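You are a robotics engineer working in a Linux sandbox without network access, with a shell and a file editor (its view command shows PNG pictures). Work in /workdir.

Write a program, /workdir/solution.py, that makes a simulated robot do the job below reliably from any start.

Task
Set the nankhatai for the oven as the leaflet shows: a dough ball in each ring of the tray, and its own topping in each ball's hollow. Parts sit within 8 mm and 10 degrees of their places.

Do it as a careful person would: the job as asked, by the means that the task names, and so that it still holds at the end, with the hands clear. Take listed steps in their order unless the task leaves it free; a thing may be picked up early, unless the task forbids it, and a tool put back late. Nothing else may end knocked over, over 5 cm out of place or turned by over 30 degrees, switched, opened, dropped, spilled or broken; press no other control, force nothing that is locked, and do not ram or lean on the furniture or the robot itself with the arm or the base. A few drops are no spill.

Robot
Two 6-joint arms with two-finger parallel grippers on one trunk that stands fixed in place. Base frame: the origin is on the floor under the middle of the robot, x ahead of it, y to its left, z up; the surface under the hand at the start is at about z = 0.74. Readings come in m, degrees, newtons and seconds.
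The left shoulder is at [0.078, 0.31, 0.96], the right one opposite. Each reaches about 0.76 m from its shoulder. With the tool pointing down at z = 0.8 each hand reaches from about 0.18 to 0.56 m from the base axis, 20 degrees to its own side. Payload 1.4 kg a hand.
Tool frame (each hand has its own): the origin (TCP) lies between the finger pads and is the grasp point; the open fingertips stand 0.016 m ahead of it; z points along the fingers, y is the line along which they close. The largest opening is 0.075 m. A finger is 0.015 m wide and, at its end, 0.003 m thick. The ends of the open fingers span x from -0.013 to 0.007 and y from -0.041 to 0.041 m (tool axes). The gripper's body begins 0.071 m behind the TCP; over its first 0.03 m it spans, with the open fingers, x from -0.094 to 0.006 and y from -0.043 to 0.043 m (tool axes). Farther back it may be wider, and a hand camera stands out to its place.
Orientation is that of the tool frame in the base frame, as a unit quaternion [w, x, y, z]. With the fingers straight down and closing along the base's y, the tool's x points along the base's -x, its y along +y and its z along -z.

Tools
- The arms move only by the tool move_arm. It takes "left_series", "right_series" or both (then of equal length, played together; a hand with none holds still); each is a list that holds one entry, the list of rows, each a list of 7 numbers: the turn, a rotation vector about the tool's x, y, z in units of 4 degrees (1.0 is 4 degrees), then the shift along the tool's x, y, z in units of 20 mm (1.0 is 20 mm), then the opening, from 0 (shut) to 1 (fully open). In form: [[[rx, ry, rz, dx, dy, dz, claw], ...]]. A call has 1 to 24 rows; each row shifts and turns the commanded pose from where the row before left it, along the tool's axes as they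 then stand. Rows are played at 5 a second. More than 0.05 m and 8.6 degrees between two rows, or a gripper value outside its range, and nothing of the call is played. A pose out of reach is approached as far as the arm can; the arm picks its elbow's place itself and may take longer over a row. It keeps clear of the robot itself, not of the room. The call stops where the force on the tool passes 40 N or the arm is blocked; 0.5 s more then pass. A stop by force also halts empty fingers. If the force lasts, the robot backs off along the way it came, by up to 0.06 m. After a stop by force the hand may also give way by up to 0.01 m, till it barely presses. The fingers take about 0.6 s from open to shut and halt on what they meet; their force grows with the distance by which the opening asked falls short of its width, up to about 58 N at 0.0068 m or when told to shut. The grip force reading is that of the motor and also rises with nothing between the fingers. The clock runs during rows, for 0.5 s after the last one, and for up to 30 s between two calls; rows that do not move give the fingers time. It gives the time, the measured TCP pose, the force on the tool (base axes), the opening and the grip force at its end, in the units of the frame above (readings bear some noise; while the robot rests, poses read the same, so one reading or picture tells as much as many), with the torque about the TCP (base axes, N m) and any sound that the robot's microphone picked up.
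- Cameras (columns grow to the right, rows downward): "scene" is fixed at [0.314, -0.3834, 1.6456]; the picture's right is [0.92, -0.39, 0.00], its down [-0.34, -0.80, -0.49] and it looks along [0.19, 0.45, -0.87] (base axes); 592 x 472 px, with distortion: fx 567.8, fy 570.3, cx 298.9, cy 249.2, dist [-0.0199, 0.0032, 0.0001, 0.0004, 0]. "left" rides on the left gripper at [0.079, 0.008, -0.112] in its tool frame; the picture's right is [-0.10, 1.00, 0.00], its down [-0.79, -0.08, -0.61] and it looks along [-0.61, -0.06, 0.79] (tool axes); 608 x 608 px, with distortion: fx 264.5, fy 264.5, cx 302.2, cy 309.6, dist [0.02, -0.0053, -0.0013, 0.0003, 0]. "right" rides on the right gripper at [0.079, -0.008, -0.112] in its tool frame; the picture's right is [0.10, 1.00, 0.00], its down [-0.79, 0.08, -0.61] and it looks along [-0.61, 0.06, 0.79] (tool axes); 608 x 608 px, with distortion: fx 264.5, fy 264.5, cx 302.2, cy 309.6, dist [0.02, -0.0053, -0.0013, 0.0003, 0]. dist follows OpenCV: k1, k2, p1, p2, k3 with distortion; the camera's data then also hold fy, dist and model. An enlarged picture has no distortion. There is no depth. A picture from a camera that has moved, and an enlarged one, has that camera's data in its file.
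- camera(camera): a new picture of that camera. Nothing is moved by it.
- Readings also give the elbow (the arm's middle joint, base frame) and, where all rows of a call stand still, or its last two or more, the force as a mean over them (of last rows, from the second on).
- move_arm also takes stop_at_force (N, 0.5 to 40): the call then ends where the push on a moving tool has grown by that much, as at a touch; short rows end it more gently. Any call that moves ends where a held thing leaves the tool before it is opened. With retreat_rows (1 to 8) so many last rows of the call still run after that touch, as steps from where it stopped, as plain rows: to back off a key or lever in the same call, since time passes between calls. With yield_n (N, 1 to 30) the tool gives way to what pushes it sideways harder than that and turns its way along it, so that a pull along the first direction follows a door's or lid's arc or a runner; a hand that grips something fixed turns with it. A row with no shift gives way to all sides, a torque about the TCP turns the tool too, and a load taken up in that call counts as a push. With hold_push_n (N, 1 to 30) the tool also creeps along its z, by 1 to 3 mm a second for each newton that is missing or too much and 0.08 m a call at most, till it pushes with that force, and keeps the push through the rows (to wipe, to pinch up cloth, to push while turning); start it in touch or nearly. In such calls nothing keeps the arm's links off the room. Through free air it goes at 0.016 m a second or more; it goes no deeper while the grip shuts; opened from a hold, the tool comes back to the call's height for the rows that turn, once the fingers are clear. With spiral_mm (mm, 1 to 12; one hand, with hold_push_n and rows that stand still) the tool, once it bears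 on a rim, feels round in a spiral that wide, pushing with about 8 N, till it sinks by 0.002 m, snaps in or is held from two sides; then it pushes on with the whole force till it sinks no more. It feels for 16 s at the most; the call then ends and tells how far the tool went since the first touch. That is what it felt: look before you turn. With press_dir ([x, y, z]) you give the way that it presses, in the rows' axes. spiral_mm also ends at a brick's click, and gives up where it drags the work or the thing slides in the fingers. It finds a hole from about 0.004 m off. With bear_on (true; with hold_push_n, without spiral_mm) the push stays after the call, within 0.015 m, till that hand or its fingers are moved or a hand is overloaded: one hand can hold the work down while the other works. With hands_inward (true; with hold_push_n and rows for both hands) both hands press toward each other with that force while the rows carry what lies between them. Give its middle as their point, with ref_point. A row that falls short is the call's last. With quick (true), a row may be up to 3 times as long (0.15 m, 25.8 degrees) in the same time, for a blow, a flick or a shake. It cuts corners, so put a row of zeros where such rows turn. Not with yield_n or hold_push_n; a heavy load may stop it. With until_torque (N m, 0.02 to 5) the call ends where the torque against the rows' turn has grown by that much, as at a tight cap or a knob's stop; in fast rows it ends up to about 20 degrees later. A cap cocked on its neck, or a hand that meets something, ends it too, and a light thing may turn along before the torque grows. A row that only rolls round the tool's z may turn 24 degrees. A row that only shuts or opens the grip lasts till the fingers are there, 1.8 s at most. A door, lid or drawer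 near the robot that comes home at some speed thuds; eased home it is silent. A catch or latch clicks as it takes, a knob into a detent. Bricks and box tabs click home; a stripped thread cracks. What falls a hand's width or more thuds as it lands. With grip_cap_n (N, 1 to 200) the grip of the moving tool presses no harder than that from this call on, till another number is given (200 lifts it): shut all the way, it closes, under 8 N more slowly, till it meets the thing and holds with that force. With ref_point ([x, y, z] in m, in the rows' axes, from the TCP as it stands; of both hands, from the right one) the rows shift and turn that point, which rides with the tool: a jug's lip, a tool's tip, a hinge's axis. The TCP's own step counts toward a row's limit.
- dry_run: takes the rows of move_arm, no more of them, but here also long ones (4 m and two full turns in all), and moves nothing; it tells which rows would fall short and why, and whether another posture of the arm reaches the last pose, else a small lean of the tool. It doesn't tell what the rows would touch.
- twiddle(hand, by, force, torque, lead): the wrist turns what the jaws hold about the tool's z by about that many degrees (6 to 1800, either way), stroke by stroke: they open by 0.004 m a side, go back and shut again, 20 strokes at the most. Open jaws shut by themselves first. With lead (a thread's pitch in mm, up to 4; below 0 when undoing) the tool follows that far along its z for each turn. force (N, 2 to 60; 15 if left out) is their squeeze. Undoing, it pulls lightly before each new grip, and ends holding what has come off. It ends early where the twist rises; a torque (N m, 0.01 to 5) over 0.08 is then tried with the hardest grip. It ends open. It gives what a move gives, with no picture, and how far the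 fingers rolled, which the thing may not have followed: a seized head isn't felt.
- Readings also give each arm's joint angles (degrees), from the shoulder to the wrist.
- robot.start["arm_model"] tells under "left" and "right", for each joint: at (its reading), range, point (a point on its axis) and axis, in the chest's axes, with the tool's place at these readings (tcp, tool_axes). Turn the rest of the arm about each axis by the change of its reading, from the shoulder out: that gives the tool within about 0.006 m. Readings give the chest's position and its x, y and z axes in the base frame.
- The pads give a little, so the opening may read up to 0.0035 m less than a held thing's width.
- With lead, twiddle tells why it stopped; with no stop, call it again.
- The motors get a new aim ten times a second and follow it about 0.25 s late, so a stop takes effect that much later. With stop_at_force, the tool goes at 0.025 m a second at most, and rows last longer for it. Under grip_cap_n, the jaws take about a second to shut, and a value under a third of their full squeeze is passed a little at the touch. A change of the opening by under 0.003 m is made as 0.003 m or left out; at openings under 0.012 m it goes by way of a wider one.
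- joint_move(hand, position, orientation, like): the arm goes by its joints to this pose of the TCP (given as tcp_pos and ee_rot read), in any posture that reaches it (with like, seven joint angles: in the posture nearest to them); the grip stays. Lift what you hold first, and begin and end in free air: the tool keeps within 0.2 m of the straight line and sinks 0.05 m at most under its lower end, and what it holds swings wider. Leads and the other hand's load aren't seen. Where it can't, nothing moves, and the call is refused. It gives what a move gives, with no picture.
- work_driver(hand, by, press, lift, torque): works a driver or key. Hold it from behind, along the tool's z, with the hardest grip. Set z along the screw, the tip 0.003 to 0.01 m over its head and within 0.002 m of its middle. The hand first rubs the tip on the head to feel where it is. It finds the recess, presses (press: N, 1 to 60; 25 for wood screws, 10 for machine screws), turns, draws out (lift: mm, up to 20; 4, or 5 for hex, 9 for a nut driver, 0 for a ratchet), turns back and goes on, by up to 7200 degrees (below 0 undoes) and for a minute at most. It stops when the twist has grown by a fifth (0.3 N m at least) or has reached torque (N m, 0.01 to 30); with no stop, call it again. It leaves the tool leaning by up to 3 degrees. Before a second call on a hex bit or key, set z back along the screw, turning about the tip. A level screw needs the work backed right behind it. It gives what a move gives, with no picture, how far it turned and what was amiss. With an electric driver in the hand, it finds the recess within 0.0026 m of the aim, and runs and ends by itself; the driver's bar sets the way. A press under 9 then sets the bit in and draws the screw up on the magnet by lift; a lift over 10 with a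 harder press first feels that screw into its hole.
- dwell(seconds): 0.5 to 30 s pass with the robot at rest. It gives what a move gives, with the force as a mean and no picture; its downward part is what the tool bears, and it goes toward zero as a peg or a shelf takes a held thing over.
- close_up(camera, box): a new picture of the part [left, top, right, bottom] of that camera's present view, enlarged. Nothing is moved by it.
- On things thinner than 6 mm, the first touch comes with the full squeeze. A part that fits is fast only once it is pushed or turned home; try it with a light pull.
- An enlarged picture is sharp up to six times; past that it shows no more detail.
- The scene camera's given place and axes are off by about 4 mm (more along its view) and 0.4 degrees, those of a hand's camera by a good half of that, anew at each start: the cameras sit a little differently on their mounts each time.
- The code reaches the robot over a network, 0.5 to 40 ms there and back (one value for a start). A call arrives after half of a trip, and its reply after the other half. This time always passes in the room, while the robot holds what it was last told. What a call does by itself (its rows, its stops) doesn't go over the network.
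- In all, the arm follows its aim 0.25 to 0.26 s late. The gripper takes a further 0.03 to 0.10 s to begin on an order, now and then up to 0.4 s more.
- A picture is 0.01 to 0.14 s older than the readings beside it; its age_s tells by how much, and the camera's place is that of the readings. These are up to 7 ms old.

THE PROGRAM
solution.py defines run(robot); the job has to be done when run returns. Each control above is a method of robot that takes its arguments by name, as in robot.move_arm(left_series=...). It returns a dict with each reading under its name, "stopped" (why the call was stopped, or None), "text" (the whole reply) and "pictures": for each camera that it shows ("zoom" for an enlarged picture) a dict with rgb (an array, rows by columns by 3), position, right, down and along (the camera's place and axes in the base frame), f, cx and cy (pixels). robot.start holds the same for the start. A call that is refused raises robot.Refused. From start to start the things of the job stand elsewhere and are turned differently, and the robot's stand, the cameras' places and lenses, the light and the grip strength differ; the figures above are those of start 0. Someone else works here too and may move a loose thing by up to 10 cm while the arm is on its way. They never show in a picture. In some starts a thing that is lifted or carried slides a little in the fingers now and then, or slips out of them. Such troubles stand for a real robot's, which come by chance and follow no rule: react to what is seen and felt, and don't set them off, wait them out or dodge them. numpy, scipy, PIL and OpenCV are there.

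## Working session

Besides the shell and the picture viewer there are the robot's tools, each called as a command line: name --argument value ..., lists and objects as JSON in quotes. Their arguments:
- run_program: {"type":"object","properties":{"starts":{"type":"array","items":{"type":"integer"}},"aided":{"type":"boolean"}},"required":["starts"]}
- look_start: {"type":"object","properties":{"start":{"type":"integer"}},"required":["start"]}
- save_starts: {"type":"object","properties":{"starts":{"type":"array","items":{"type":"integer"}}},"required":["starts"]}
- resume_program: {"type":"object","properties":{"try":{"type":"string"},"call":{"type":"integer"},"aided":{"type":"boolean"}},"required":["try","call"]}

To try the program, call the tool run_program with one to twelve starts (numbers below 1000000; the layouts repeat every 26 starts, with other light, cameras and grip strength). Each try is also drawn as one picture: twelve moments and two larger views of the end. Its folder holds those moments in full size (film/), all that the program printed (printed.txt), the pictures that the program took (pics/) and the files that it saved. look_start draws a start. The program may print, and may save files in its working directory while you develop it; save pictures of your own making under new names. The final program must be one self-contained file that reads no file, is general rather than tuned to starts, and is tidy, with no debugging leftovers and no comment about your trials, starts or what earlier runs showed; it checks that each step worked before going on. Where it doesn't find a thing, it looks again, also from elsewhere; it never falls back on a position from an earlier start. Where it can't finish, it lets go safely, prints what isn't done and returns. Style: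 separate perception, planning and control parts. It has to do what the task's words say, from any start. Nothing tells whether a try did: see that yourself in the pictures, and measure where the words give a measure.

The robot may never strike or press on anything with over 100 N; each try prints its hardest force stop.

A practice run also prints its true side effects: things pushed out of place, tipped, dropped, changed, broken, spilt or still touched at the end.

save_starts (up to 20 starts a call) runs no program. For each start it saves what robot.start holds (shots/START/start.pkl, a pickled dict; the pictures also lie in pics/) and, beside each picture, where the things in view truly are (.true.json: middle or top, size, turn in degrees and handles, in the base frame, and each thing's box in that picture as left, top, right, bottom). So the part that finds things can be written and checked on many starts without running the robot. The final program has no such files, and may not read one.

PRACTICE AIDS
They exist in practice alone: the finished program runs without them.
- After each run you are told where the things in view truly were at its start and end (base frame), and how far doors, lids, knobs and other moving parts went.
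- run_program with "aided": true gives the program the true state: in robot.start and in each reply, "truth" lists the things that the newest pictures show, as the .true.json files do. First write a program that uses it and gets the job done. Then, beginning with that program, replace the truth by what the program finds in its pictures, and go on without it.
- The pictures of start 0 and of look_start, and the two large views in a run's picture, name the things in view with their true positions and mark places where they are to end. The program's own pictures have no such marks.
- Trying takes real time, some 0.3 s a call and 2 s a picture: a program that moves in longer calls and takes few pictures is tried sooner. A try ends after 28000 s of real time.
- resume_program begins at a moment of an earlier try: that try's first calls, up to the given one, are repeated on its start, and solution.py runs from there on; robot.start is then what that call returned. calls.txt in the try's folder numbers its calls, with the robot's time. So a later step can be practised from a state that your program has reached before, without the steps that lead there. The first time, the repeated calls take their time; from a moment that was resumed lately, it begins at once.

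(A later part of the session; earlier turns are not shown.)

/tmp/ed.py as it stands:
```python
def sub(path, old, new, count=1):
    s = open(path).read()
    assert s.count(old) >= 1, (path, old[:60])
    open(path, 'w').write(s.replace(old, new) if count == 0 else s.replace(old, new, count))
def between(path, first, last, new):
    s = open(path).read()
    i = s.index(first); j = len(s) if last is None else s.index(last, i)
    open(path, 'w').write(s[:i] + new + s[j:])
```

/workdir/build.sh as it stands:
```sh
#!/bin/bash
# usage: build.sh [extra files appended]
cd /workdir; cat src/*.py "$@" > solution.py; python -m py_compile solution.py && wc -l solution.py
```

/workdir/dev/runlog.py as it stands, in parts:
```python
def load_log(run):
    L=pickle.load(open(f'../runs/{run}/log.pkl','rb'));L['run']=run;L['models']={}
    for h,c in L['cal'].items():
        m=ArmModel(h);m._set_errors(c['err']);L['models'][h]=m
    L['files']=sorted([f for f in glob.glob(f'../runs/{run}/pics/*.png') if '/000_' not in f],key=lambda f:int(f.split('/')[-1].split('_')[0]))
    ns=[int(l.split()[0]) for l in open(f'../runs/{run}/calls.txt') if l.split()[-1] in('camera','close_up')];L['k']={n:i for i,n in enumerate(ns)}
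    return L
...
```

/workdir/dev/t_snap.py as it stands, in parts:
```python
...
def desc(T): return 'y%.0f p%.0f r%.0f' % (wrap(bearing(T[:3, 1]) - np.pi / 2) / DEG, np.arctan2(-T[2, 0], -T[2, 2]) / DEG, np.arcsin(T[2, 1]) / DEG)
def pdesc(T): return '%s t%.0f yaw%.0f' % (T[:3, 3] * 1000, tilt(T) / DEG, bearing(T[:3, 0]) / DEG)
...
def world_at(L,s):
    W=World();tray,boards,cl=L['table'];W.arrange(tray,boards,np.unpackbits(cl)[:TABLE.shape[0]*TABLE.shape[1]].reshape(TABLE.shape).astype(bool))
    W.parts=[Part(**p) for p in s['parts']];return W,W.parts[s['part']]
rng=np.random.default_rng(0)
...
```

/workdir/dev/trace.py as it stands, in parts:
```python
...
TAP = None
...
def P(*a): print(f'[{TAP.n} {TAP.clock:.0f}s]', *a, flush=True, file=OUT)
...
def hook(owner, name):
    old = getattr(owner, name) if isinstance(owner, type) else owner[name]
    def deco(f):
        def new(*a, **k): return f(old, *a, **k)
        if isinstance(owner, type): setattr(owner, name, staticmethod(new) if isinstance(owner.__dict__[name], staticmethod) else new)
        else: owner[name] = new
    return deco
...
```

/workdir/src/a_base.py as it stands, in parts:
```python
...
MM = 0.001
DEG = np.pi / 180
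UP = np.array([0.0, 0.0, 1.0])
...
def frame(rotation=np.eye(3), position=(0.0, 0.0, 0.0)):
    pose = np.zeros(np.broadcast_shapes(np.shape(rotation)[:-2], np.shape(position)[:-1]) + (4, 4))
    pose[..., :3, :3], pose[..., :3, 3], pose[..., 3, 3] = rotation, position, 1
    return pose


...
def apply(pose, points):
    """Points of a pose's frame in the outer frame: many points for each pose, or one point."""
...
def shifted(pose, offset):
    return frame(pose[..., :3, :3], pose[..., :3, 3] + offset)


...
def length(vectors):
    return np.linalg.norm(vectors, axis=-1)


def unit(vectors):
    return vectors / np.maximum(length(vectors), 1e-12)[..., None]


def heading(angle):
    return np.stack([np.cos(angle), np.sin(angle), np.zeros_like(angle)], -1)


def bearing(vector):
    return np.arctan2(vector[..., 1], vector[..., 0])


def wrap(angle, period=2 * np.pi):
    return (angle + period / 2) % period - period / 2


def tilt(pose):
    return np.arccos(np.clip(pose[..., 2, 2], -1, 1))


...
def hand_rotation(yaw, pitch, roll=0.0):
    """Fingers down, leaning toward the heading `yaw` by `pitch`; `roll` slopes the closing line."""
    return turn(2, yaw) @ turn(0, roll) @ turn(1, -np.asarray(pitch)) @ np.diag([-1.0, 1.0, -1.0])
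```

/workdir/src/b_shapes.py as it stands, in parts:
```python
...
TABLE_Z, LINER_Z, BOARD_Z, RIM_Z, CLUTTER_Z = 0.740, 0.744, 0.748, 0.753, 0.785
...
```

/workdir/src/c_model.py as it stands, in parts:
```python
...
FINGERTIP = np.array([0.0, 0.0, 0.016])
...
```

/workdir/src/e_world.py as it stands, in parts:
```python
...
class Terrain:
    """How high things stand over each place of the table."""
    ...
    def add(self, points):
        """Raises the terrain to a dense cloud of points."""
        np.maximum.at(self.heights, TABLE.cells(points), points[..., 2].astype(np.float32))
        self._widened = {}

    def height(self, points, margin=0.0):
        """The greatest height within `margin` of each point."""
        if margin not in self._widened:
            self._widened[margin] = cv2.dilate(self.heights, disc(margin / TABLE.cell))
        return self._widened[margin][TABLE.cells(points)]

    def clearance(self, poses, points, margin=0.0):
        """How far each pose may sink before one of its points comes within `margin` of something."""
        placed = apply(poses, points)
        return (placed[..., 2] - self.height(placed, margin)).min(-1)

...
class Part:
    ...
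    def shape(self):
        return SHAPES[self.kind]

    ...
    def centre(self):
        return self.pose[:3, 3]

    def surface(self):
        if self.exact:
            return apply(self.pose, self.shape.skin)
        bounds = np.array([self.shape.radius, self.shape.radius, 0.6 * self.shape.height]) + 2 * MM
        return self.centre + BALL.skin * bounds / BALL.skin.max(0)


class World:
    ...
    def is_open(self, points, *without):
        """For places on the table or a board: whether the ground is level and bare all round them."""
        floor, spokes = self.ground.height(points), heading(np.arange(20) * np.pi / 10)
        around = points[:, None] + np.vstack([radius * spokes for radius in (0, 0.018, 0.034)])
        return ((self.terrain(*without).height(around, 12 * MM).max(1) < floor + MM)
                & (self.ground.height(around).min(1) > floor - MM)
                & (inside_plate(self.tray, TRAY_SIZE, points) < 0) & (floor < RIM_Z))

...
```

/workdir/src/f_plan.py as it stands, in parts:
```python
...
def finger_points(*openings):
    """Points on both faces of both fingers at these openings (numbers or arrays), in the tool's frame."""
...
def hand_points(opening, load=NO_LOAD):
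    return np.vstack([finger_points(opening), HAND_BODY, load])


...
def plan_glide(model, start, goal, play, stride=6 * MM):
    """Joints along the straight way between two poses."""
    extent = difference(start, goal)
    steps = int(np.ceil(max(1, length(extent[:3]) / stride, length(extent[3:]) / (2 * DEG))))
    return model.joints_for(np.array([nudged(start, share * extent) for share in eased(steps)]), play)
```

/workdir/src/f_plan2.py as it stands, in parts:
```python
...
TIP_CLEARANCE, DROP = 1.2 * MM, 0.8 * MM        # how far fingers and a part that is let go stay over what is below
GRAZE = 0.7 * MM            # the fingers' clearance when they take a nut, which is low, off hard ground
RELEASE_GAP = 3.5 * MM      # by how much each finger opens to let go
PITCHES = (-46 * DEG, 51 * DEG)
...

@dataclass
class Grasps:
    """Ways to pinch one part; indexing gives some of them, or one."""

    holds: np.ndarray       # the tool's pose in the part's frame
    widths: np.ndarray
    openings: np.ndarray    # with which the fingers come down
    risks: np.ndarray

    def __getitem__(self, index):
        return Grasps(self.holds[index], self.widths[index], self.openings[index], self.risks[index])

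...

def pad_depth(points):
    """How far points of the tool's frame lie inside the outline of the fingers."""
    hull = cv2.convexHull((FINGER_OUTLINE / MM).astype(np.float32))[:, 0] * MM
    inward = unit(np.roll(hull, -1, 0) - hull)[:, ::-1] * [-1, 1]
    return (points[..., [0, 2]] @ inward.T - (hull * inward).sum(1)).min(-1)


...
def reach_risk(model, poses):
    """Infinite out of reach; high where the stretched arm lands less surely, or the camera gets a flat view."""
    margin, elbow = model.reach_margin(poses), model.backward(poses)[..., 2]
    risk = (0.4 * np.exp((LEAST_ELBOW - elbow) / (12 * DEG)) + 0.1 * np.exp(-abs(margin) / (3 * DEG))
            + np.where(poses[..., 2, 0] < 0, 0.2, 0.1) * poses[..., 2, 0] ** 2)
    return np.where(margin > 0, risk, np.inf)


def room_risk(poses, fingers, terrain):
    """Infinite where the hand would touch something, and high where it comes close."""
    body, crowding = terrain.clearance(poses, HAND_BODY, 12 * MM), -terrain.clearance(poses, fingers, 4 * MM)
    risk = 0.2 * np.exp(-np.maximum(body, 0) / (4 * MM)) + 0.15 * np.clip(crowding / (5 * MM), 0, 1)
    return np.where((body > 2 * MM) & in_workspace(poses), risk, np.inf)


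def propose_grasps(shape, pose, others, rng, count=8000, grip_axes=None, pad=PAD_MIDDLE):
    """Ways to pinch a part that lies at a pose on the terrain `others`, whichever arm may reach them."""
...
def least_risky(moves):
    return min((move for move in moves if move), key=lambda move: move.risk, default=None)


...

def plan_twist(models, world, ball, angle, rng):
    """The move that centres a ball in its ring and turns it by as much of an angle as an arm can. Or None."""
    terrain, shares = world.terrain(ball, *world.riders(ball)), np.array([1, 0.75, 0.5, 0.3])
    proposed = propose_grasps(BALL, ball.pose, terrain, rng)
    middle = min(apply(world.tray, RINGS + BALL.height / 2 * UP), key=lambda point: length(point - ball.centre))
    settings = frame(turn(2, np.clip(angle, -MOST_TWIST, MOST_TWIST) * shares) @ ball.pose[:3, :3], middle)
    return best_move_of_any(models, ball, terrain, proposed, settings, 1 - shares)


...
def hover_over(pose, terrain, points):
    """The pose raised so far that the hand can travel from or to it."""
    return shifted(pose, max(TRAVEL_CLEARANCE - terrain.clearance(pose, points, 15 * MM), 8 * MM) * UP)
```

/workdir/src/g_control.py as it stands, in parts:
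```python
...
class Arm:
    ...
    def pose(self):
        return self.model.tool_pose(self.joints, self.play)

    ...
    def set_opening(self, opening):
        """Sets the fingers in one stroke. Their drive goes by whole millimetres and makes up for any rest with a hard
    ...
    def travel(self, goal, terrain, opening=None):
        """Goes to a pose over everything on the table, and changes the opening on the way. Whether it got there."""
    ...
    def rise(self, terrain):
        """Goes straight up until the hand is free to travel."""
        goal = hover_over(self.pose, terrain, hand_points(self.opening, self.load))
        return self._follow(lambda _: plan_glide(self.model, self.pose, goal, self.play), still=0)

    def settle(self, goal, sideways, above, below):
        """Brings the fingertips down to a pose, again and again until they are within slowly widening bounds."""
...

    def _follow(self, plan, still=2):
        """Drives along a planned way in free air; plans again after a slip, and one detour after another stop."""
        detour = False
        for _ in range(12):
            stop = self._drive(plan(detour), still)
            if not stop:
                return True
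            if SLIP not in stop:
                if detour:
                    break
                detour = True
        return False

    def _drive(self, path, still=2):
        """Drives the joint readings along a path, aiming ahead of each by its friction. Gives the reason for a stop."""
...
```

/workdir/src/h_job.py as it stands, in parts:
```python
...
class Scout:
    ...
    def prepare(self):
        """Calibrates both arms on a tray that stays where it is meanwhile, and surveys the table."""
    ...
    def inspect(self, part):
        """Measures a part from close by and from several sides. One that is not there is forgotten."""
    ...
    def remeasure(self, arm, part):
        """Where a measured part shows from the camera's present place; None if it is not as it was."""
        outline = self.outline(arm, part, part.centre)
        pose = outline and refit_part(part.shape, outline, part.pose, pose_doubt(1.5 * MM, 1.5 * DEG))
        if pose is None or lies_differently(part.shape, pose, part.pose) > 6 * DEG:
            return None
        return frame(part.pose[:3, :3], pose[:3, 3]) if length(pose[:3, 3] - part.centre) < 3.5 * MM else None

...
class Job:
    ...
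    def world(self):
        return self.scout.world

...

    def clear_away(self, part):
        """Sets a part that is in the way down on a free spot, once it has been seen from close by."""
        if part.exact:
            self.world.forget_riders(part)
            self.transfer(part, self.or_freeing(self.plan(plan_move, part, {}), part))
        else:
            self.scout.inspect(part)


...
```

```bash
cd /workdir; grep -n "FINGERTIP =\|OPEN =\|TABLE =\|self.foot\|LEAST_ELBOW =" src/*.py; python - <<'EOF'
exec(open('/tmp/ed.py').read())
p='src/f_plan2.py'
sub(p,'''def pad_depth(points):''','''@dataclass
class Stroke:
    """One arm sets its shut fingers down behind a part, or on its back, and draws them along a level way."""

    side: str
    start: np.ndarray       # the tool's pose
    way: np.ndarray
    risk: float


def pad_depth(points):''')
sub(p,'''def plan_twist(models''','''def way_risks(models, part, terrain, ways):
    """Infinite where a part cannot slide along a way; high where it would end near something or hard to reach."""
    ends, level = part.centre + ways, part.surface()[:, 2].min() + 3 * MM
    lanes = ends[:, None] - ways[:, None] * np.linspace(0, 0.7, 12)[:, None]
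    around = ends[:, None] + np.vstack([radius * MM * heading(np.arange(24) * np.pi / 12) for radius in (12, 17, 24)])
    stretch = np.min([length((ends - model.foot)[:, :2]) for model in models], 0)
    risks = 4 * (terrain.height(around, 2 * MM) > level).mean(1) + 10 * np.maximum(stretch - 0.47, 0) + 5 * length(ways)
    return np.where(terrain.height(lanes, 6 * MM).max(1) < level, risks, np.inf)


def plan_nudge(models, world, part, rng, count=20000, most=None):
    """The stroke that best shoves a hemmed-in topping toward open ground, or None."""
    terrain, alone, fingers = world.terrain(part), Terrain(TABLE_Z), finger_points(0.0)
    alone.add(part.surface())
    ways = heading(rng.uniform(-np.pi, np.pi, count)) * rng.uniform(15 * MM, 45 * MM, (count, 1))
    rotations = hand_rotation(rng.uniform(-np.pi, np.pi, count), rng.uniform(*PITCHES, count))
    lowest = rotations @ (fingers[(rotations[:, 2] @ fingers.T).argmin(1)] * [1, 0, 1])[..., None]
    aside = rng.normal(0, 2 * MM, (count, 1))
    behind = unit(ways) * rng.uniform(MM, most or part.shape.radius + 10 * MM, (count, 1)) + aside * np.cross(UP, unit(ways))
    starts = frame(rotations, part.centre - behind - lowest[..., 0])
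    room = np.min([terrain.clearance(shifted(starts, share * ways), fingers, 1.5 * MM) for share in np.linspace(0, 1, 6)], 0)
    sink = np.minimum(room - TIP_CLEARANCE, alone.clearance(starts, fingers) + PRESS)
    starts, bite = shifted(starts, -sink[:, None] * UP), alone.heights.max() - part.centre[2] + sink
    risks = (way_risks(models, part, terrain, ways) + np.exp(-bite / (2 * MM)) + 0.1 * (aside[:, 0] / (2 * MM)) ** 2
             + room_risk(starts, fingers, terrain) + room_risk(shifted(starts, ways), fingers, terrain))
    risks[bite < PRESS - 0.5 * MM] = np.inf
    strokes = []
    for model in models:
        total = risks + np.maximum(reach_risk(model, starts), reach_risk(model, shifted(starts, ways)))
        best = total.argmin()
        if np.isfinite(total[best]):
            strokes.append(Stroke(model.side, starts[best], ways[best], total[best]))
            strokes[-1].bite = bite[best]
    return least_risky(strokes)


def plan_twist(models''')
sub(p,'''RELEASE_GAP =''','''PRESS = 2 * MM              # how far the fingers aim into a nut's back to draw it along
RELEASE_GAP =''')
p='src/g_control.py'
sub(p,'''    def _follow(self''','''    def sweep(self, way):
        """Draws the hand along a straight way."""
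        self._drive(plan_glide(self.model, self.pose, shifted(self.pose, way), self.play, 3 * MM))

    def _follow(self''')
EOF
cat > dev/t_nudge.py <<'EOF'
exec(open('t_snap.py').read().split("if __name__")[0])
for a in sys.argv[1:]:
    run,r=a.split(':');lo,hi=map(int,r.split('-'));L=load_log(run);models=list(L['models'].values())
    for s in L['snaps']:
        if lo<=s['n']<=hi:
            W,part=world_at(L,s);print(run,s['n'],part.kind,pdesc(part.pose))
            for most in (None,3*MM):
                t0=time.time();k=plan_nudge(models,W,part,rng,most=most)
                print('   ',k and (k.side,desc(k.start),'tip',(apply(k.start,FINGERTIP)-part.centre)*1000,'way',k.way*1000,'bite %.1f risk %.2f'%(k.bite*1000,k.risk)),'%.1fs'%(time.time()-t0))
EOF
cd dev; python t_nudge.py 037_start177:400-406 037_start179:486-492 037_start183:436-441 037_start183:550-550 037_start181:745-745 037_start181:487-487 037_start180:438-438
```

```text
src/c_model.py:10:LEAST_ELBOW = 33 * DEG      # with a straighter elbow the hand is no longer where it is read
src/c_model.py:12:OPEN = 0.075
src/c_model.py:13:FINGERTIP = np.array([0.0, 0.0, 0.016])
src/c_model.py:36:        self.foot = np.array([0.06, -0.3 * self.sign, 0.96])
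src/c_model.py:52:        centre = self.foot + np.stack([out * np.cos(swing), out * np.sin(swing), up], -1)
src/c_model.py:57:        centre = apply(pose, -WRIST_TO_TOOL) - self.foot
src/c_model.py:117:        at_foot = frame(position=self.foot)
src/d_percept3.py:5:TABLE = Grid((0.1, -0.55), (0.8, 0.85))
037_start177 401 almond [586.0 -98.1 744.5] t0 yaw-28
    ('right', 'y-21 p35 r0', 'tip', array([ 6.0, -3.2,  5.6]), 'way', array([-19.4,  12.5,   0.0]), 'bite 2.0 risk 1.92') 2.9s
    ('right', 'y-1 p37 r0', 'tip', array([ 6.1, -0.3,  5.8]), 'way', array([-29.5,  12.2,   0.0]), 'bite 2.0 risk 1.88') 2.4s
037_start177 406 almond [586.9 -98.4 744.5] t0 yaw-28
    ('right', 'y-17 p38 r0', 'tip', array([16.6, -3.0,  3.0]), 'way', array([-35.0,  11.9,   0.0]), 'bite 4.8 risk 1.87') 2.6s
    ('right', 'y24 p34 r0', 'tip', array([ 6.3,  0.1,  5.5]), 'way', array([-26.8,  11.9,   0.0]), 'bite 2.0 risk 1.87') 2.7s
037_start179 486 almond [ 621.7    2.4  742.9] t0 yaw109
    ('left', 'y-10 p40 r0', 'tip', array([ 4.7, -5.6,  6.0]), 'way', array([ 17.2,  37.6,   0.0]), 'bite 2.0 risk 2.66') 2.9s
    ('left', 'y-22 p42 r0', 'tip', array([ 3.0, -2.8,  6.5]), 'way', array([ 15.7,  17.5,   0.0]), 'bite 1.6 risk 2.65') 2.8s
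037_start179 492 almond [ 622.0    2.1  744.5] t0 yaw109
    ('left', 'y-16 p45 r0', 'tip', array([ 3.3, -3.0,  6.3]), 'way', array([ 14.0,  38.1,   0.0]), 'bite 2.0 risk 2.47') 3.2s
    ('left', 'y-19 p45 r0', 'tip', array([ 2.5, -2.8,  6.3]), 'way', array([ 18.1,  22.6,   0.0]), 'bite 2.0 risk 2.44') 2.9s
037_start183 436 almond [ 607.2 -118.9  746.5] t70 yaw-72
    ('right', 'y4 p35 r0', 'tip', array([-6.9, 11.8,  5.9]), 'way', array([ 20.9, -21.7,   0.0]), 'bite 4.4 risk 1.61') 2.8s
    ('right', 'y24 p42 r0', 'tip', array([ 1.0,  1.8,  8.4]), 'way', array([ 21.9, -10.3,   0.0]), 'bite 2.4 risk 1.80') 3.0s
037_start183 441 almond [ 609.2 -118.0  746.5] t68 yaw-72
    ('right', 'y20 p42 r0', 'tip', array([-4.0,  7.4,  6.4]), 'way', array([ 21.5, -13.7,   0.0]), 'bite 4.3 risk 1.61') 3.2s
    ('right', 'y31 p41 r0', 'tip', array([ 0.7,  2.6,  8.3]), 'way', array([19.8, -3.9,  0.0]), 'bite 2.4 risk 1.77') 2.0s
037_start183 550 almond [ 405.2 -146.7  743.9] t0 yaw94
    ('right', 'y-1 p-10 r0', 'tip', array([-4.0,  0.7,  3.4]), 'way', array([-31.7,   0.7,   0.0]), 'bite 2.0 risk 0.60') 2.2s
    ('right', 'y-2 p-3 r0', 'tip', array([-4.4,  0.3,  2.8]), 'way', array([-33.9,   3.6,   0.0]), 'bite 2.0 risk 0.54') 2.3s
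037_start181 745 pistachio [ 513.3   33.5  745.6] t98 yaw174
    ('left', 'y-92 p33 r0', 'tip', array([ 1.8, -5.5,  6.8]), 'way', array([-18.9, -10.9,   0.0]), 'bite 2.0 risk 2.09') 2.2s
    ('left', 'y-86 p23 r0', 'tip', array([ 2.4, -4.2,  6.0]), 'way', array([-34.2, -10.7,   0.0]), 'bite 2.0 risk 2.00') 1.8s
037_start181 487 almond [ 525.0 -195.7  746.5] t71 yaw167
    ('right', 'y-80 p-2 r0', 'tip', array([  0.1,  14.7,   2.8]), 'way', array([ -1.5, -18.8,   0.0]), 'bite 4.4 risk 0.24') 2.1s
    ('right', 'y-27 p15 r0', 'tip', array([ 4.5,  0.2,  5.7]), 'way', array([ -2.5, -21.4,   0.0]), 'bite 2.9 risk 0.38') 1.5s
037_start180 438 almond [ 638.5 -157.1  746.2] t71 yaw109
    ('right', 'y10 p42 r0', 'tip', array([-10.0,   6.6,   6.7]), 'way', array([ 22.5, -10.4,   0.0]), 'bite 4.1 risk 1.82') 1.6s
    ('right', 'y-10 p43 r0', 'tip', array([ 1.3, -0.1,  7.8]), 'way', array([20.3, -8.8,  0.0]), 'bite 3.0 risk 1.89') 1.5s
```

```bash
cd /workdir; python - <<'EOF'
exec(open('/tmp/ed.py').read())
p='src/f_plan2.py'
between(p,'def way_risks(','def plan_twist(','''def way_risks(models, part, terrain, ways, rng):
    """Infinite where a part cannot slide along a way; else the higher, the fewer good grasps it has at the end."""
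    floor = terrain.height(part.centre)
    lanes = part.centre + ways[:, None] * np.linspace(0.4, 1, 12)[:, None]
    grasps = propose_grasps(part.shape, part.pose, Terrain(floor), rng, 1000)
    tools = shifted(part.pose @ grasps.holds, ways[:, None])
    risks = grasps.risks + np.min([reach_risk(model, tools) for model in models], 0)
    free = terrain.clearance(tools, finger_points(grasps.openings), 3 * MM) > 0
    chances = (free * np.exp(-risks)).sum(1) + 0.1
    return np.where(terrain.height(lanes, 5 * MM).max(1) < floor + 2 * MM, 8 * length(ways) - 0.4 * np.log(chances), np.inf)


def plan_nudge(models, world, part, rng, count=15000, most=None):
    """The stroke that best shoves a hemmed-in topping to where it can be taken, or None."""
    terrain, alone, fingers = world.terrain(part), Terrain(TABLE_Z), finger_points(0.0)
    alone.add(part.surface())
    ways = np.vstack([extent * MM * heading(np.arange(36) * np.pi / 18) for extent in (10, 18, 28, 42)])
    choice = rng.integers(len(ways), size=count)
    ways, risks = ways[choice], way_risks(models, part, terrain, ways, rng)[choice]
    rotations = hand_rotation(rng.uniform(-np.pi, np.pi, count), rng.uniform(*PITCHES, count))
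    lowest = rotations @ (fingers[(rotations[:, 2] @ fingers.T).argmin(1)] * [1, 0, 1])[..., None]
    behind, aside = rng.uniform(MM, most or part.shape.radius + 8 * MM, (count, 1)), rng.normal(0, 2 * MM, (count, 1))
    starts = frame(rotations, part.centre - behind * unit(ways) + aside * np.cross(UP, unit(ways)) - lowest[..., 0])
    ways = ways + np.maximum(behind - 6 * MM, 0) / 2 * unit(ways)
    room = np.min([terrain.clearance(shifted(starts, share * ways), fingers, 1.5 * MM) for share in np.linspace(0, 1, 6)], 0)
    sink = np.minimum(room - TIP_CLEARANCE, alone.clearance(starts, fingers) + PRESS)
    starts, bite = shifted(starts, -sink[:, None] * UP), alone.heights.max() - part.centre[2] + sink
    risks += (np.exp(-bite / (2 * MM)) + 0.1 * (aside[:, 0] / (2 * MM)) ** 2
              + room_risk(starts, fingers, terrain) + room_risk(shifted(starts, ways), fingers, terrain))
    risks[bite < PRESS - 0.5 * MM] = np.inf
    strokes = []
    for model in models:
        total = risks + np.maximum(reach_risk(model, starts), reach_risk(model, shifted(starts, ways)))
        best = total.argmin()
        if np.isfinite(total[best]):
            strokes.append(Stroke(model.side, starts[best], ways[best], total[best]))
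            strokes[-1].bite = bite[best]
    return least_risky(strokes)


''')
EOF
cd dev; python t_nudge.py 037_start177:400-406 037_start179:486-492 037_start183:436-441 037_start183:550-550 037_start181:745-745 037_start181:487-487 037_start180:438-438 | sed 's/array//g'
```

```text
037_start177 401 almond [586.0 -98.1 744.5] t0 yaw-28
    ('right', 'y33 p36 r0', 'tip', ([-6.5,  0.7,  4.0]), 'way', ([ 28.3,  10.3,   0.0]), 'bite 3.7 risk -0.42') 3.8s
    ('right', 'y59 p33 r0', 'tip', ([ 0.4,  2.5,  5.4]), 'way', ([ 13.8,  11.6,   0.0]), 'bite 2.0 risk -0.42') 4.9s
037_start177 406 almond [586.9 -98.4 744.5] t0 yaw-28
    ('right', 'y44 p30 r0', 'tip', ([ 0.5,  0.9,  5.4]), 'way', ([ 24.2,  14.0,   0.0]), 'bite 1.8 risk -0.25') 4.1s
    ('right', 'y26 p42 r0', 'tip', ([ 5.1,  1.7,  6.1]), 'way', ([-13.8,  11.6,   0.0]), 'bite 2.0 risk -0.44') 4.3s
037_start179 486 almond [ 621.7    2.4  742.9] t0 yaw109
    ('right', 'y16 p40 r0', 'tip', ([ 2.8, -1.5,  6.1]), 'way', ([ 7.7,  6.4,  0.0]), 'bite 1.8 risk 1.04') 3.1s
    ('right', 'y20 p39 r0', 'tip', ([ 2.4,  2.8,  6.1]), 'way', ([ 11.6, -13.8,   0.0]), 'bite 1.9 risk 0.48') 3.6s
037_start179 492 almond [ 622.0    2.1  744.5] t0 yaw109
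    ('right', 'y9 p47 r0', 'tip', ([ 1.6,  3.3,  6.5]), 'way', ([ 11.6, -13.8,   0.0]), 'bite 2.0 risk 0.02') 3.7s
    ('left', 'y-12 p44 r0', 'tip', ([ 2.2, -3.0,  6.3]), 'way', ([ 14.0,  24.2,   0.0]), 'bite 2.0 risk 0.02') 3.1s
037_start183 436 almond [ 607.2 -118.9  746.5] t70 yaw-72
    ('right', 'y29 p36 r0', 'tip', ([-3.5,  2.8,  5.9]), 'way', ([18.4, -3.2,  0.0]), 'bite 4.4 risk -1.22') 3.4s
    ('right', 'y31 p38 r0', 'tip', ([ 1.0,  1.7,  8.1]), 'way', ([17.7, -3.1,  0.0]), 'bite 2.4 risk -1.04') 3.7s
037_start183 441 almond [ 609.2 -118.0  746.5] t68 yaw-72
    ('right', 'y23 p36 r0', 'tip', ([-4.7,  7.1,  5.9]), 'way', ([ 17.5, -10.1,   0.0]), 'bite 4.3 risk -1.22') 2.8s
    ('right', 'y39 p40 r0', 'tip', ([ 1.1,  0.7,  7.7]), 'way', ([ 13.8,  11.6,   0.0]), 'bite 2.9 risk -1.04') 3.2s
037_start183 550 almond [ 405.2 -146.7  743.9] t0 yaw94
    ('right', 'y105 p1 r0', 'tip', ([-0.1,  4.9,  2.5]), 'way', ([-26.3,  -9.6,   0.0]), 'bite 2.0 risk -1.52') 4.9s
    ('right', 'y20 p-5 r0', 'tip', ([-5.0, -3.5,  3.0]), 'way', ([-21.4,  18.0,   0.0]), 'bite 2.0 risk -1.53') 4.1s
037_start181 745 pistachio [ 513.3   33.5  745.6] t98 yaw174
    ('left', 'y7 p32 r0', 'tip', ([ 6.3,  0.5,  6.8]), 'way', ([-13.8, -11.6,   0.0]), 'bite 2.0 risk -0.59') 3.3s
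    ('left', 'y2 p29 r0', 'tip', ([ 8.1,  0.7,  6.7]), 'way', ([-11.6, -13.8,   0.0]), 'bite 1.8 risk -0.66') 3.5s
037_start181 487 almond [ 525.0 -195.7  746.5] t71 yaw167
    ('right', 'y-96 p2 r0', 'tip', ([  2.7,  12.2,   2.8]), 'way', ([ -4.2, -23.6,   0.0]), 'bite 4.4 risk -1.58') 3.5s
    ('right', 'y-58 p17 r0', 'tip', ([ 2.1, -1.8,  5.7]), 'way', ([ -0.0, -18.0,   0.0]), 'bite 3.0 risk -1.44') 3.6s
037_start180 438 almond [ 638.5 -157.1  746.2] t71 yaw109
    ('right', 'y31 p35 r0', 'tip', ([-4.3, 12.4,  6.2]), 'way', ([ 20.2, -24.1,   0.0]), 'bite 4.1 risk -0.88') 2.3s
    ('right', 'y35 p42 r0', 'tip', ([ 2.9,  3.8,  8.2]), 'way', ([ 18.0, -21.4,   0.0]), 'bite 2.6 risk -0.80') 2.5s
```

```bash
cd /workdir; python - <<'EOF'
exec(open('/tmp/ed.py').read())
p='src/g_control.py'
between(p,'    def sweep(self','    def _follow(self','''    def sweep(self, start, way):
        """Draws the hand along a straight way from a pose at which it stands, or toward which it presses."""
        self._drive(plan_glide(self.model, start, shifted(start, way), self.play, 3 * MM))

''')
p='src/h_job.py'
sub(p,'''    def clear_away(self''','''    def nudge(self, part, stroke):
        """Shoves a topping with the shut fingers, and looks where it then is."""
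        arm, terrain = self.scout.arm(stroke.side), self.world.terrain()
        hover = hover_over(stroke.start, terrain, hand_points(30 * MM))
        seen = self.scout.remeasure(arm, part) if arm.travel(hover, terrain, 30 * MM) else None
        if seen is not None:
            start = shifted(stroke.start, seen[:3, 3] - part.centre)
            arm.set_opening(0.0)
            if arm.settle(start, MM, PRESS, MM):
                arm.sweep(start, stroke.way)
                part.pose = shifted(part.pose, stroke.way / 2)
            arm.rise(terrain)
        self.scout.inspect(part)

    def clear_away(self''')
EOF
cat > dev/exp_nudge.py <<'EOF'

@hook(Arm, 'sweep')
def _(old, a, start, way):
    old(a, start, way); P('  sweep miss', (apply(a.pose, FINGERTIP) - apply(start, FINGERTIP) - way) * 1000, 'F', TAP.mv[a.side + '_wrist_force'])
def _exp(self):
    self.scout.prepare(); w = self.world
    nuts = [p for p in w.parts if p.kind in ('almond', 'pistachio', 'cherry') and p.score > 0.75 and not w.is_open(p.centre[None], p)[0]]
    nuts.sort(key=lambda p: (p.centre[2] > 0.751, p.kind == 'cherry', -p.centre[0]))
    for k, part in enumerate(nuts[:4]):
        self.scout.inspect(part)
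        for rep in range(2):
            if part not in w.parts or not part.exact: break
            most = 3 * MM if rep else None
            s = plan_nudge([a.model for a in self.scout.arms.values()], w, part, self.scout.rng, most=most)
            P('NUDGE', part.kind, s and (s.side, desc(s.start), 'tip', (apply(s.start, FINGERTIP) - part.centre) * 1000, 'way', s.way * 1000, 'bite %.1f risk %.2f' % (s.bite * 1000, s.risk)))
            if s is None: break
            before = part.pose; self.nudge(part, s)
            P('RESULT', part in w.parts, 'bite %.1f' % (s.bite * 1000), 'way', s.way[:2] * 1000, 'moved', (part.centre - before[:3, 3]) * 1000, 'tilt %.0f -> %.0f' % (tilt(before) / DEG, tilt(part.pose) / DEG), 'turned %.0f' % (wrap(bearing(part.pose[:3, 0]) - bearing(before[:3, 0])) / DEG))
Job.run = _exp
EOF
./build.sh dev/trace.py dev/exp_nudge.py
```

```text
2536 solution.py
```

run_program --starts '[177,179,183,181]' --aided true

```text
start 177: the program ran to its end; ended at 377 s after 168 calls; force stops 0; side effects: none; picture: runs/038_start177/film.png
truly, at the start (base frame, m): lined oven tray middle [0.538, 0.056, 0.746], turned -176.0 degrees; cardamom dough ball middle [0.517, 0.373, 0.756], turned 164.0 degrees; whole almond middle [0.489, -0.287, 0.752], turned 134.0 degrees; cardamom dough ball middle [0.609, 0.296, 0.756], turned -90.0 degrees; whole almond middle [0.582, -0.097, 0.744], turned -29.0 degrees; cardamom dough ball middle [0.447, 0.439, 0.756], turned -176.0 degrees; whole almond middle [0.598, -0.262, 0.752], turned -148.0 degrees; rose dough ball middle [0.422, 0.245, 0.753], turned 115.0 degrees; candied cherry middle [0.549, -0.223, 0.755], turned -168.0 degrees; rose dough ball middle [0.535, 0.444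, 0.756], turned -90.0 degrees; candied cherry middle [0.505, -0.082, 0.747], turned 27.0 degrees; rose dough ball middle [0.645, 0.372, 0.756], turned 126.0 degrees; candied cherry middle [0.52, -0.174, 0.755], turned -132.0 degrees; cocoa dough ball middle [0.609, 0.444, 0.756], turned -90.0 degrees; pistachio kernel middle [0.537, -0.136, 0.753], turned -90.0 degrees; cocoa dough ball middle [0.415, 0.342, 0.755], turned 41.0 degrees
truly, at the end (base frame, m): lined oven tray middle [0.538, 0.056, 0.746], turned -176.0 degrees; cardamom dough ball middle [0.517, 0.373, 0.756], turned 164.0 degrees; whole almond middle [0.488, -0.287, 0.752], turned 134.0 degrees; cardamom dough ball middle [0.609, 0.296, 0.756], turned -90.0 degrees; whole almond middle [0.606, -0.082, 0.744], turned -26.0 degrees; cardamom dough ball middle [0.447, 0.439, 0.756], turned -176.0 degrees; whole almond middle [0.596, -0.262, 0.752], turned -148.0 degrees; rose dough ball middle [0.422, 0.245, 0.753], turned 115.0 degrees; candied cherry middle [0.548, -0.223, 0.755], turned -168.0 degrees; rose dough ball middle [0.535, 0.444, 0.756], turned -90.0 degrees; candied cherry middle [0.487, -0.085, 0.747], turned 27.0 degrees; rose dough ball middle [0.645, 0.372, 0.756], turned 126.0 degrees; candied cherry middle [0.519, -0.174, 0.755], turned -132.0 degrees; cocoa dough ball middle [0.609, 0.444, 0.756], turned -90.0 degrees; pistachio kernel middle [0.536, -0.136, 0.753], turned -91.0 degrees; cocoa dough ball middle [0.415, 0.342, 0.755], turned 41.0 degrees
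not in place: 3 cardamom, 3 rose, 3 cocoa, 3 almond, 3 cherry, 3 pistachio

start 179: the program ran to its end; ended at 469 s after 200 calls; force stops 0; side effects: none; picture: runs/038_start179/film.png
truly, at the start (base frame, m): lined oven tray middle [0.553, 0.228, 0.746], turned -92.0 degrees; cardamom dough ball middle [0.519, 0.54, 0.756], turned -82.0 degrees; whole almond middle [0.62, -0.002, 0.744], turned 110.0 degrees; cardamom dough ball middle [0.615, 0.461, 0.756], turned -88.0 degrees; whole almond middle [0.491, -0.067, 0.752], turned -52.0 degrees; cardamom dough ball middle [0.414, 0.626, 0.754], turned 99.0 degrees; whole almond middle [0.422, 0.049, 0.744], turned 23.0 degrees; rose dough ball middle [0.448, 0.424, 0.756], turned -74.0 degrees; candied cherry middle [0.49, -0.142, 0.755], turned 104.0 degrees; rose dough ball middle [0.544, 0.619, 0.756], turned 92.0 degrees; candied cherry middle [0.539, -0.041, 0.755], turned 159.0 degrees; rose dough ball middle [0.601, 0.526, 0.756], turned 5.0 degrees; candied cherry middle [0.513, 0.055, 0.747], turned -94.0 degrees; cocoa dough ball middle [0.478, 0.607, 0.756], turned 73.0 degrees; pistachio kernel middle [0.421, -0.041, 0.749], turned 16.0 degrees; cocoa dough ball middle [0.42, 0.484, 0.755], turned -164.0 degrees
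truly, at the end (base frame, m): lined oven tray middle [0.553, 0.228, 0.746], turned -92.0 degrees; cardamom dough ball middle [0.519, 0.54, 0.756], turned -82.0 degrees; whole almond middle [0.62, 0.001, 0.744], turned 109.0 degrees; cardamom dough ball middle [0.615, 0.461, 0.756], turned -88.0 degrees; whole almond middle [0.49, -0.067, 0.752], turned -52.0 degrees; cardamom dough ball middle [0.414, 0.626, 0.754], turned 99.0 degrees; whole almond middle [0.409, 0.051, 0.744], turned 31.0 degrees; rose dough ball middle [0.448, 0.424, 0.756], turned -74.0 degrees; candied cherry middle [0.489, -0.142, 0.755], turned 104.0 degrees; rose dough ball middle [0.544, 0.619, 0.756], turned 92.0 degrees; candied cherry middle [0.539, -0.041, 0.755], turned 159.0 degrees; rose dough ball middle [0.601, 0.526, 0.756], turned 5.0 degrees; candied cherry middle [0.476, 0.06, 0.747], turned -75.0 degrees; cocoa dough ball middle [0.478, 0.607, 0.756], turned 73.0 degrees; pistachio kernel middle [0.4, -0.033, 0.745], turned 30.0 degrees; cocoa dough ball middle [0.42, 0.484, 0.755], turned -164.0 degrees
not in place: 3 cardamom, 3 rose, 3 cocoa, 3 almond, 3 cherry, 3 pistachio

start 183: the program ran to its end; ended at 416 s after 184 calls; force stops 0; side effects: none; picture: runs/038_start183/film.png
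truly, at the start (base frame, m): lined oven tray middle [0.532, 0.087, 0.746], turned -90.0 degrees; cardamom dough ball middle [0.538, 0.388, 0.756], turned -93.0 degrees; whole almond middle [0.627, -0.129, 0.746], turned -72.0 degrees; cardamom dough ball middle [0.609, 0.311, 0.756], turned -93.0 degrees; whole almond middle [0.462, -0.116, 0.752], turned 84.0 degrees; cardamom dough ball middle [0.468, 0.465, 0.756], turned -93.0 degrees; whole almond middle [0.423, -0.157, 0.744], turned 96.0 degrees; rose dough ball middle [0.462, 0.283, 0.756], turned -165.0 degrees; candied cherry middle [0.437, -0.192, 0.755], turned -11.0 degrees; rose dough ball middle [0.542, 0.462, 0.756], turned -93.0 degrees; candied cherry middle [0.435, -0.239, 0.755], turned 5.0 degrees; rose dough ball middle [0.626, 0.394, 0.756], turned -87.0 degrees; candied cherry middle [0.511, -0.276, 0.755], turned 30.0 degrees; cocoa dough ball middle [0.615, 0.459, 0.756], turned -93.0 degrees; pistachio kernel middle [0.465, -0.295, 0.753], turned -55.0 degrees; cocoa dough ball middle [0.439, 0.404, 0.756], turned 19.0 degrees
truly, at the end (base frame, m): lined oven tray middle [0.532, 0.087, 0.746], turned -90.0 degrees; cardamom dough ball middle [0.538, 0.388, 0.756], turned -93.0 degrees; whole almond middle [0.64, -0.126, 0.744], turned -79.0 degrees; cardamom dough ball middle [0.609, 0.311, 0.756], turned -93.0 degrees; whole almond middle [0.462, -0.116, 0.752], turned 84.0 degrees; cardamom dough ball middle [0.468, 0.465, 0.756], turned -93.0 degrees; whole almond middle [0.423, -0.157, 0.744], turned 96.0 degrees; rose dough ball middle [0.462, 0.283, 0.756], turned -165.0 degrees; candied cherry middle [0.437, -0.192, 0.755], turned -11.0 degrees; rose dough ball middle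 [0.542, 0.462, 0.756], turned -93.0 degrees; candied cherry middle [0.435, -0.239, 0.755], turned 5.0 degrees; rose dough ball middle [0.626, 0.394, 0.756], turned -87.0 degrees; candied cherry middle [0.511, -0.276, 0.755], turned 30.0 degrees; cocoa dough ball middle [0.615, 0.459, 0.756], turned -93.0 degrees; pistachio kernel middle [0.465, -0.295, 0.753], turned -55.0 degrees; cocoa dough ball middle [0.439, 0.404, 0.756], turned 19.0 degrees
not in place: 3 cardamom, 3 rose, 3 cocoa, 3 almond, 3 cherry, 3 pistachio

start 181: the program ran to its end; ended at 433 s after 193 calls; force stops 0; side effects: none; picture: runs/038_start181/film.png
truly, at the start (base frame, m): lined oven tray middle [0.541, 0.177, 0.746], turned -89.0 degrees; cardamom dough ball middle [0.525, 0.465, 0.756], turned 103.0 degrees; whole almond middle [0.485, -0.199, 0.75], turned 144.0 degrees; cardamom dough ball middle [0.596, 0.398, 0.756], turned -141.0 degrees; whole almond middle [0.517, -0.202, 0.746], turned 166.0 degrees; cardamom dough ball middle [0.461, 0.544, 0.756], turned -90.0 degrees; whole almond middle [0.418, -0.14, 0.744], turned 86.0 degrees; rose dough ball middle [0.455, 0.364, 0.756], turned 104.0 degrees; candied cherry middle [0.592, -0.041, 0.755], turned -115.0 degrees; rose dough ball middle [0.535, 0.544, 0.756], turned -90.0 degrees; candied cherry middle [0.524, -0.037, 0.755], turned 143.0 degrees; rose dough ball middle [0.609, 0.47, 0.756], turned -90.0 degrees; candied cherry middle [0.505, -0.138, 0.755], turned -148.0 degrees; cocoa dough ball middle [0.618, 0.555, 0.756], turned 127.0 degrees; pistachio kernel middle [0.422, -0.04, 0.745], turned -100.0 degrees; cocoa dough ball middle [0.461, 0.47, 0.756], turned -90.0 degrees
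truly, at the end (base frame, m): lined oven tray middle [0.541, 0.177, 0.746], turned -89.0 degrees; cardamom dough ball middle [0.525, 0.465, 0.756], turned 103.0 degrees; whole almond middle [0.476, -0.21, 0.744], turned 170.0 degrees; cardamom dough ball middle [0.596, 0.398, 0.756], turned -141.0 degrees; whole almond middle [0.515, -0.217, 0.744], turned 158.0 degrees; cardamom dough ball middle [0.461, 0.544, 0.756], turned -90.0 degrees; whole almond middle [0.418, -0.14, 0.744], turned 86.0 degrees; rose dough ball middle [0.455, 0.364, 0.756], turned 104.0 degrees; candied cherry middle [0.592, -0.041, 0.755], turned -114.0 degrees; rose dough ball middle [0.535, 0.544, 0.756], turned -90.0 degrees; candied cherry middle [0.524, -0.037, 0.755], turned 143.0 degrees; rose dough ball middle [0.609, 0.47, 0.756], turned -90.0 degrees; candied cherry middle [0.505, -0.138, 0.755], turned -147.0 degrees; cocoa dough ball middle [0.618, 0.555, 0.756], turned 127.0 degrees; pistachio kernel middle [0.422, -0.04, 0.745], turned -100.0 degrees; cocoa dough ball middle [0.461, 0.47, 0.756], turned -90.0 degrees
not in place: 3 cardamom, 3 rose, 3 cocoa, 3 almond, 3 cherry, 3 pistachio
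```

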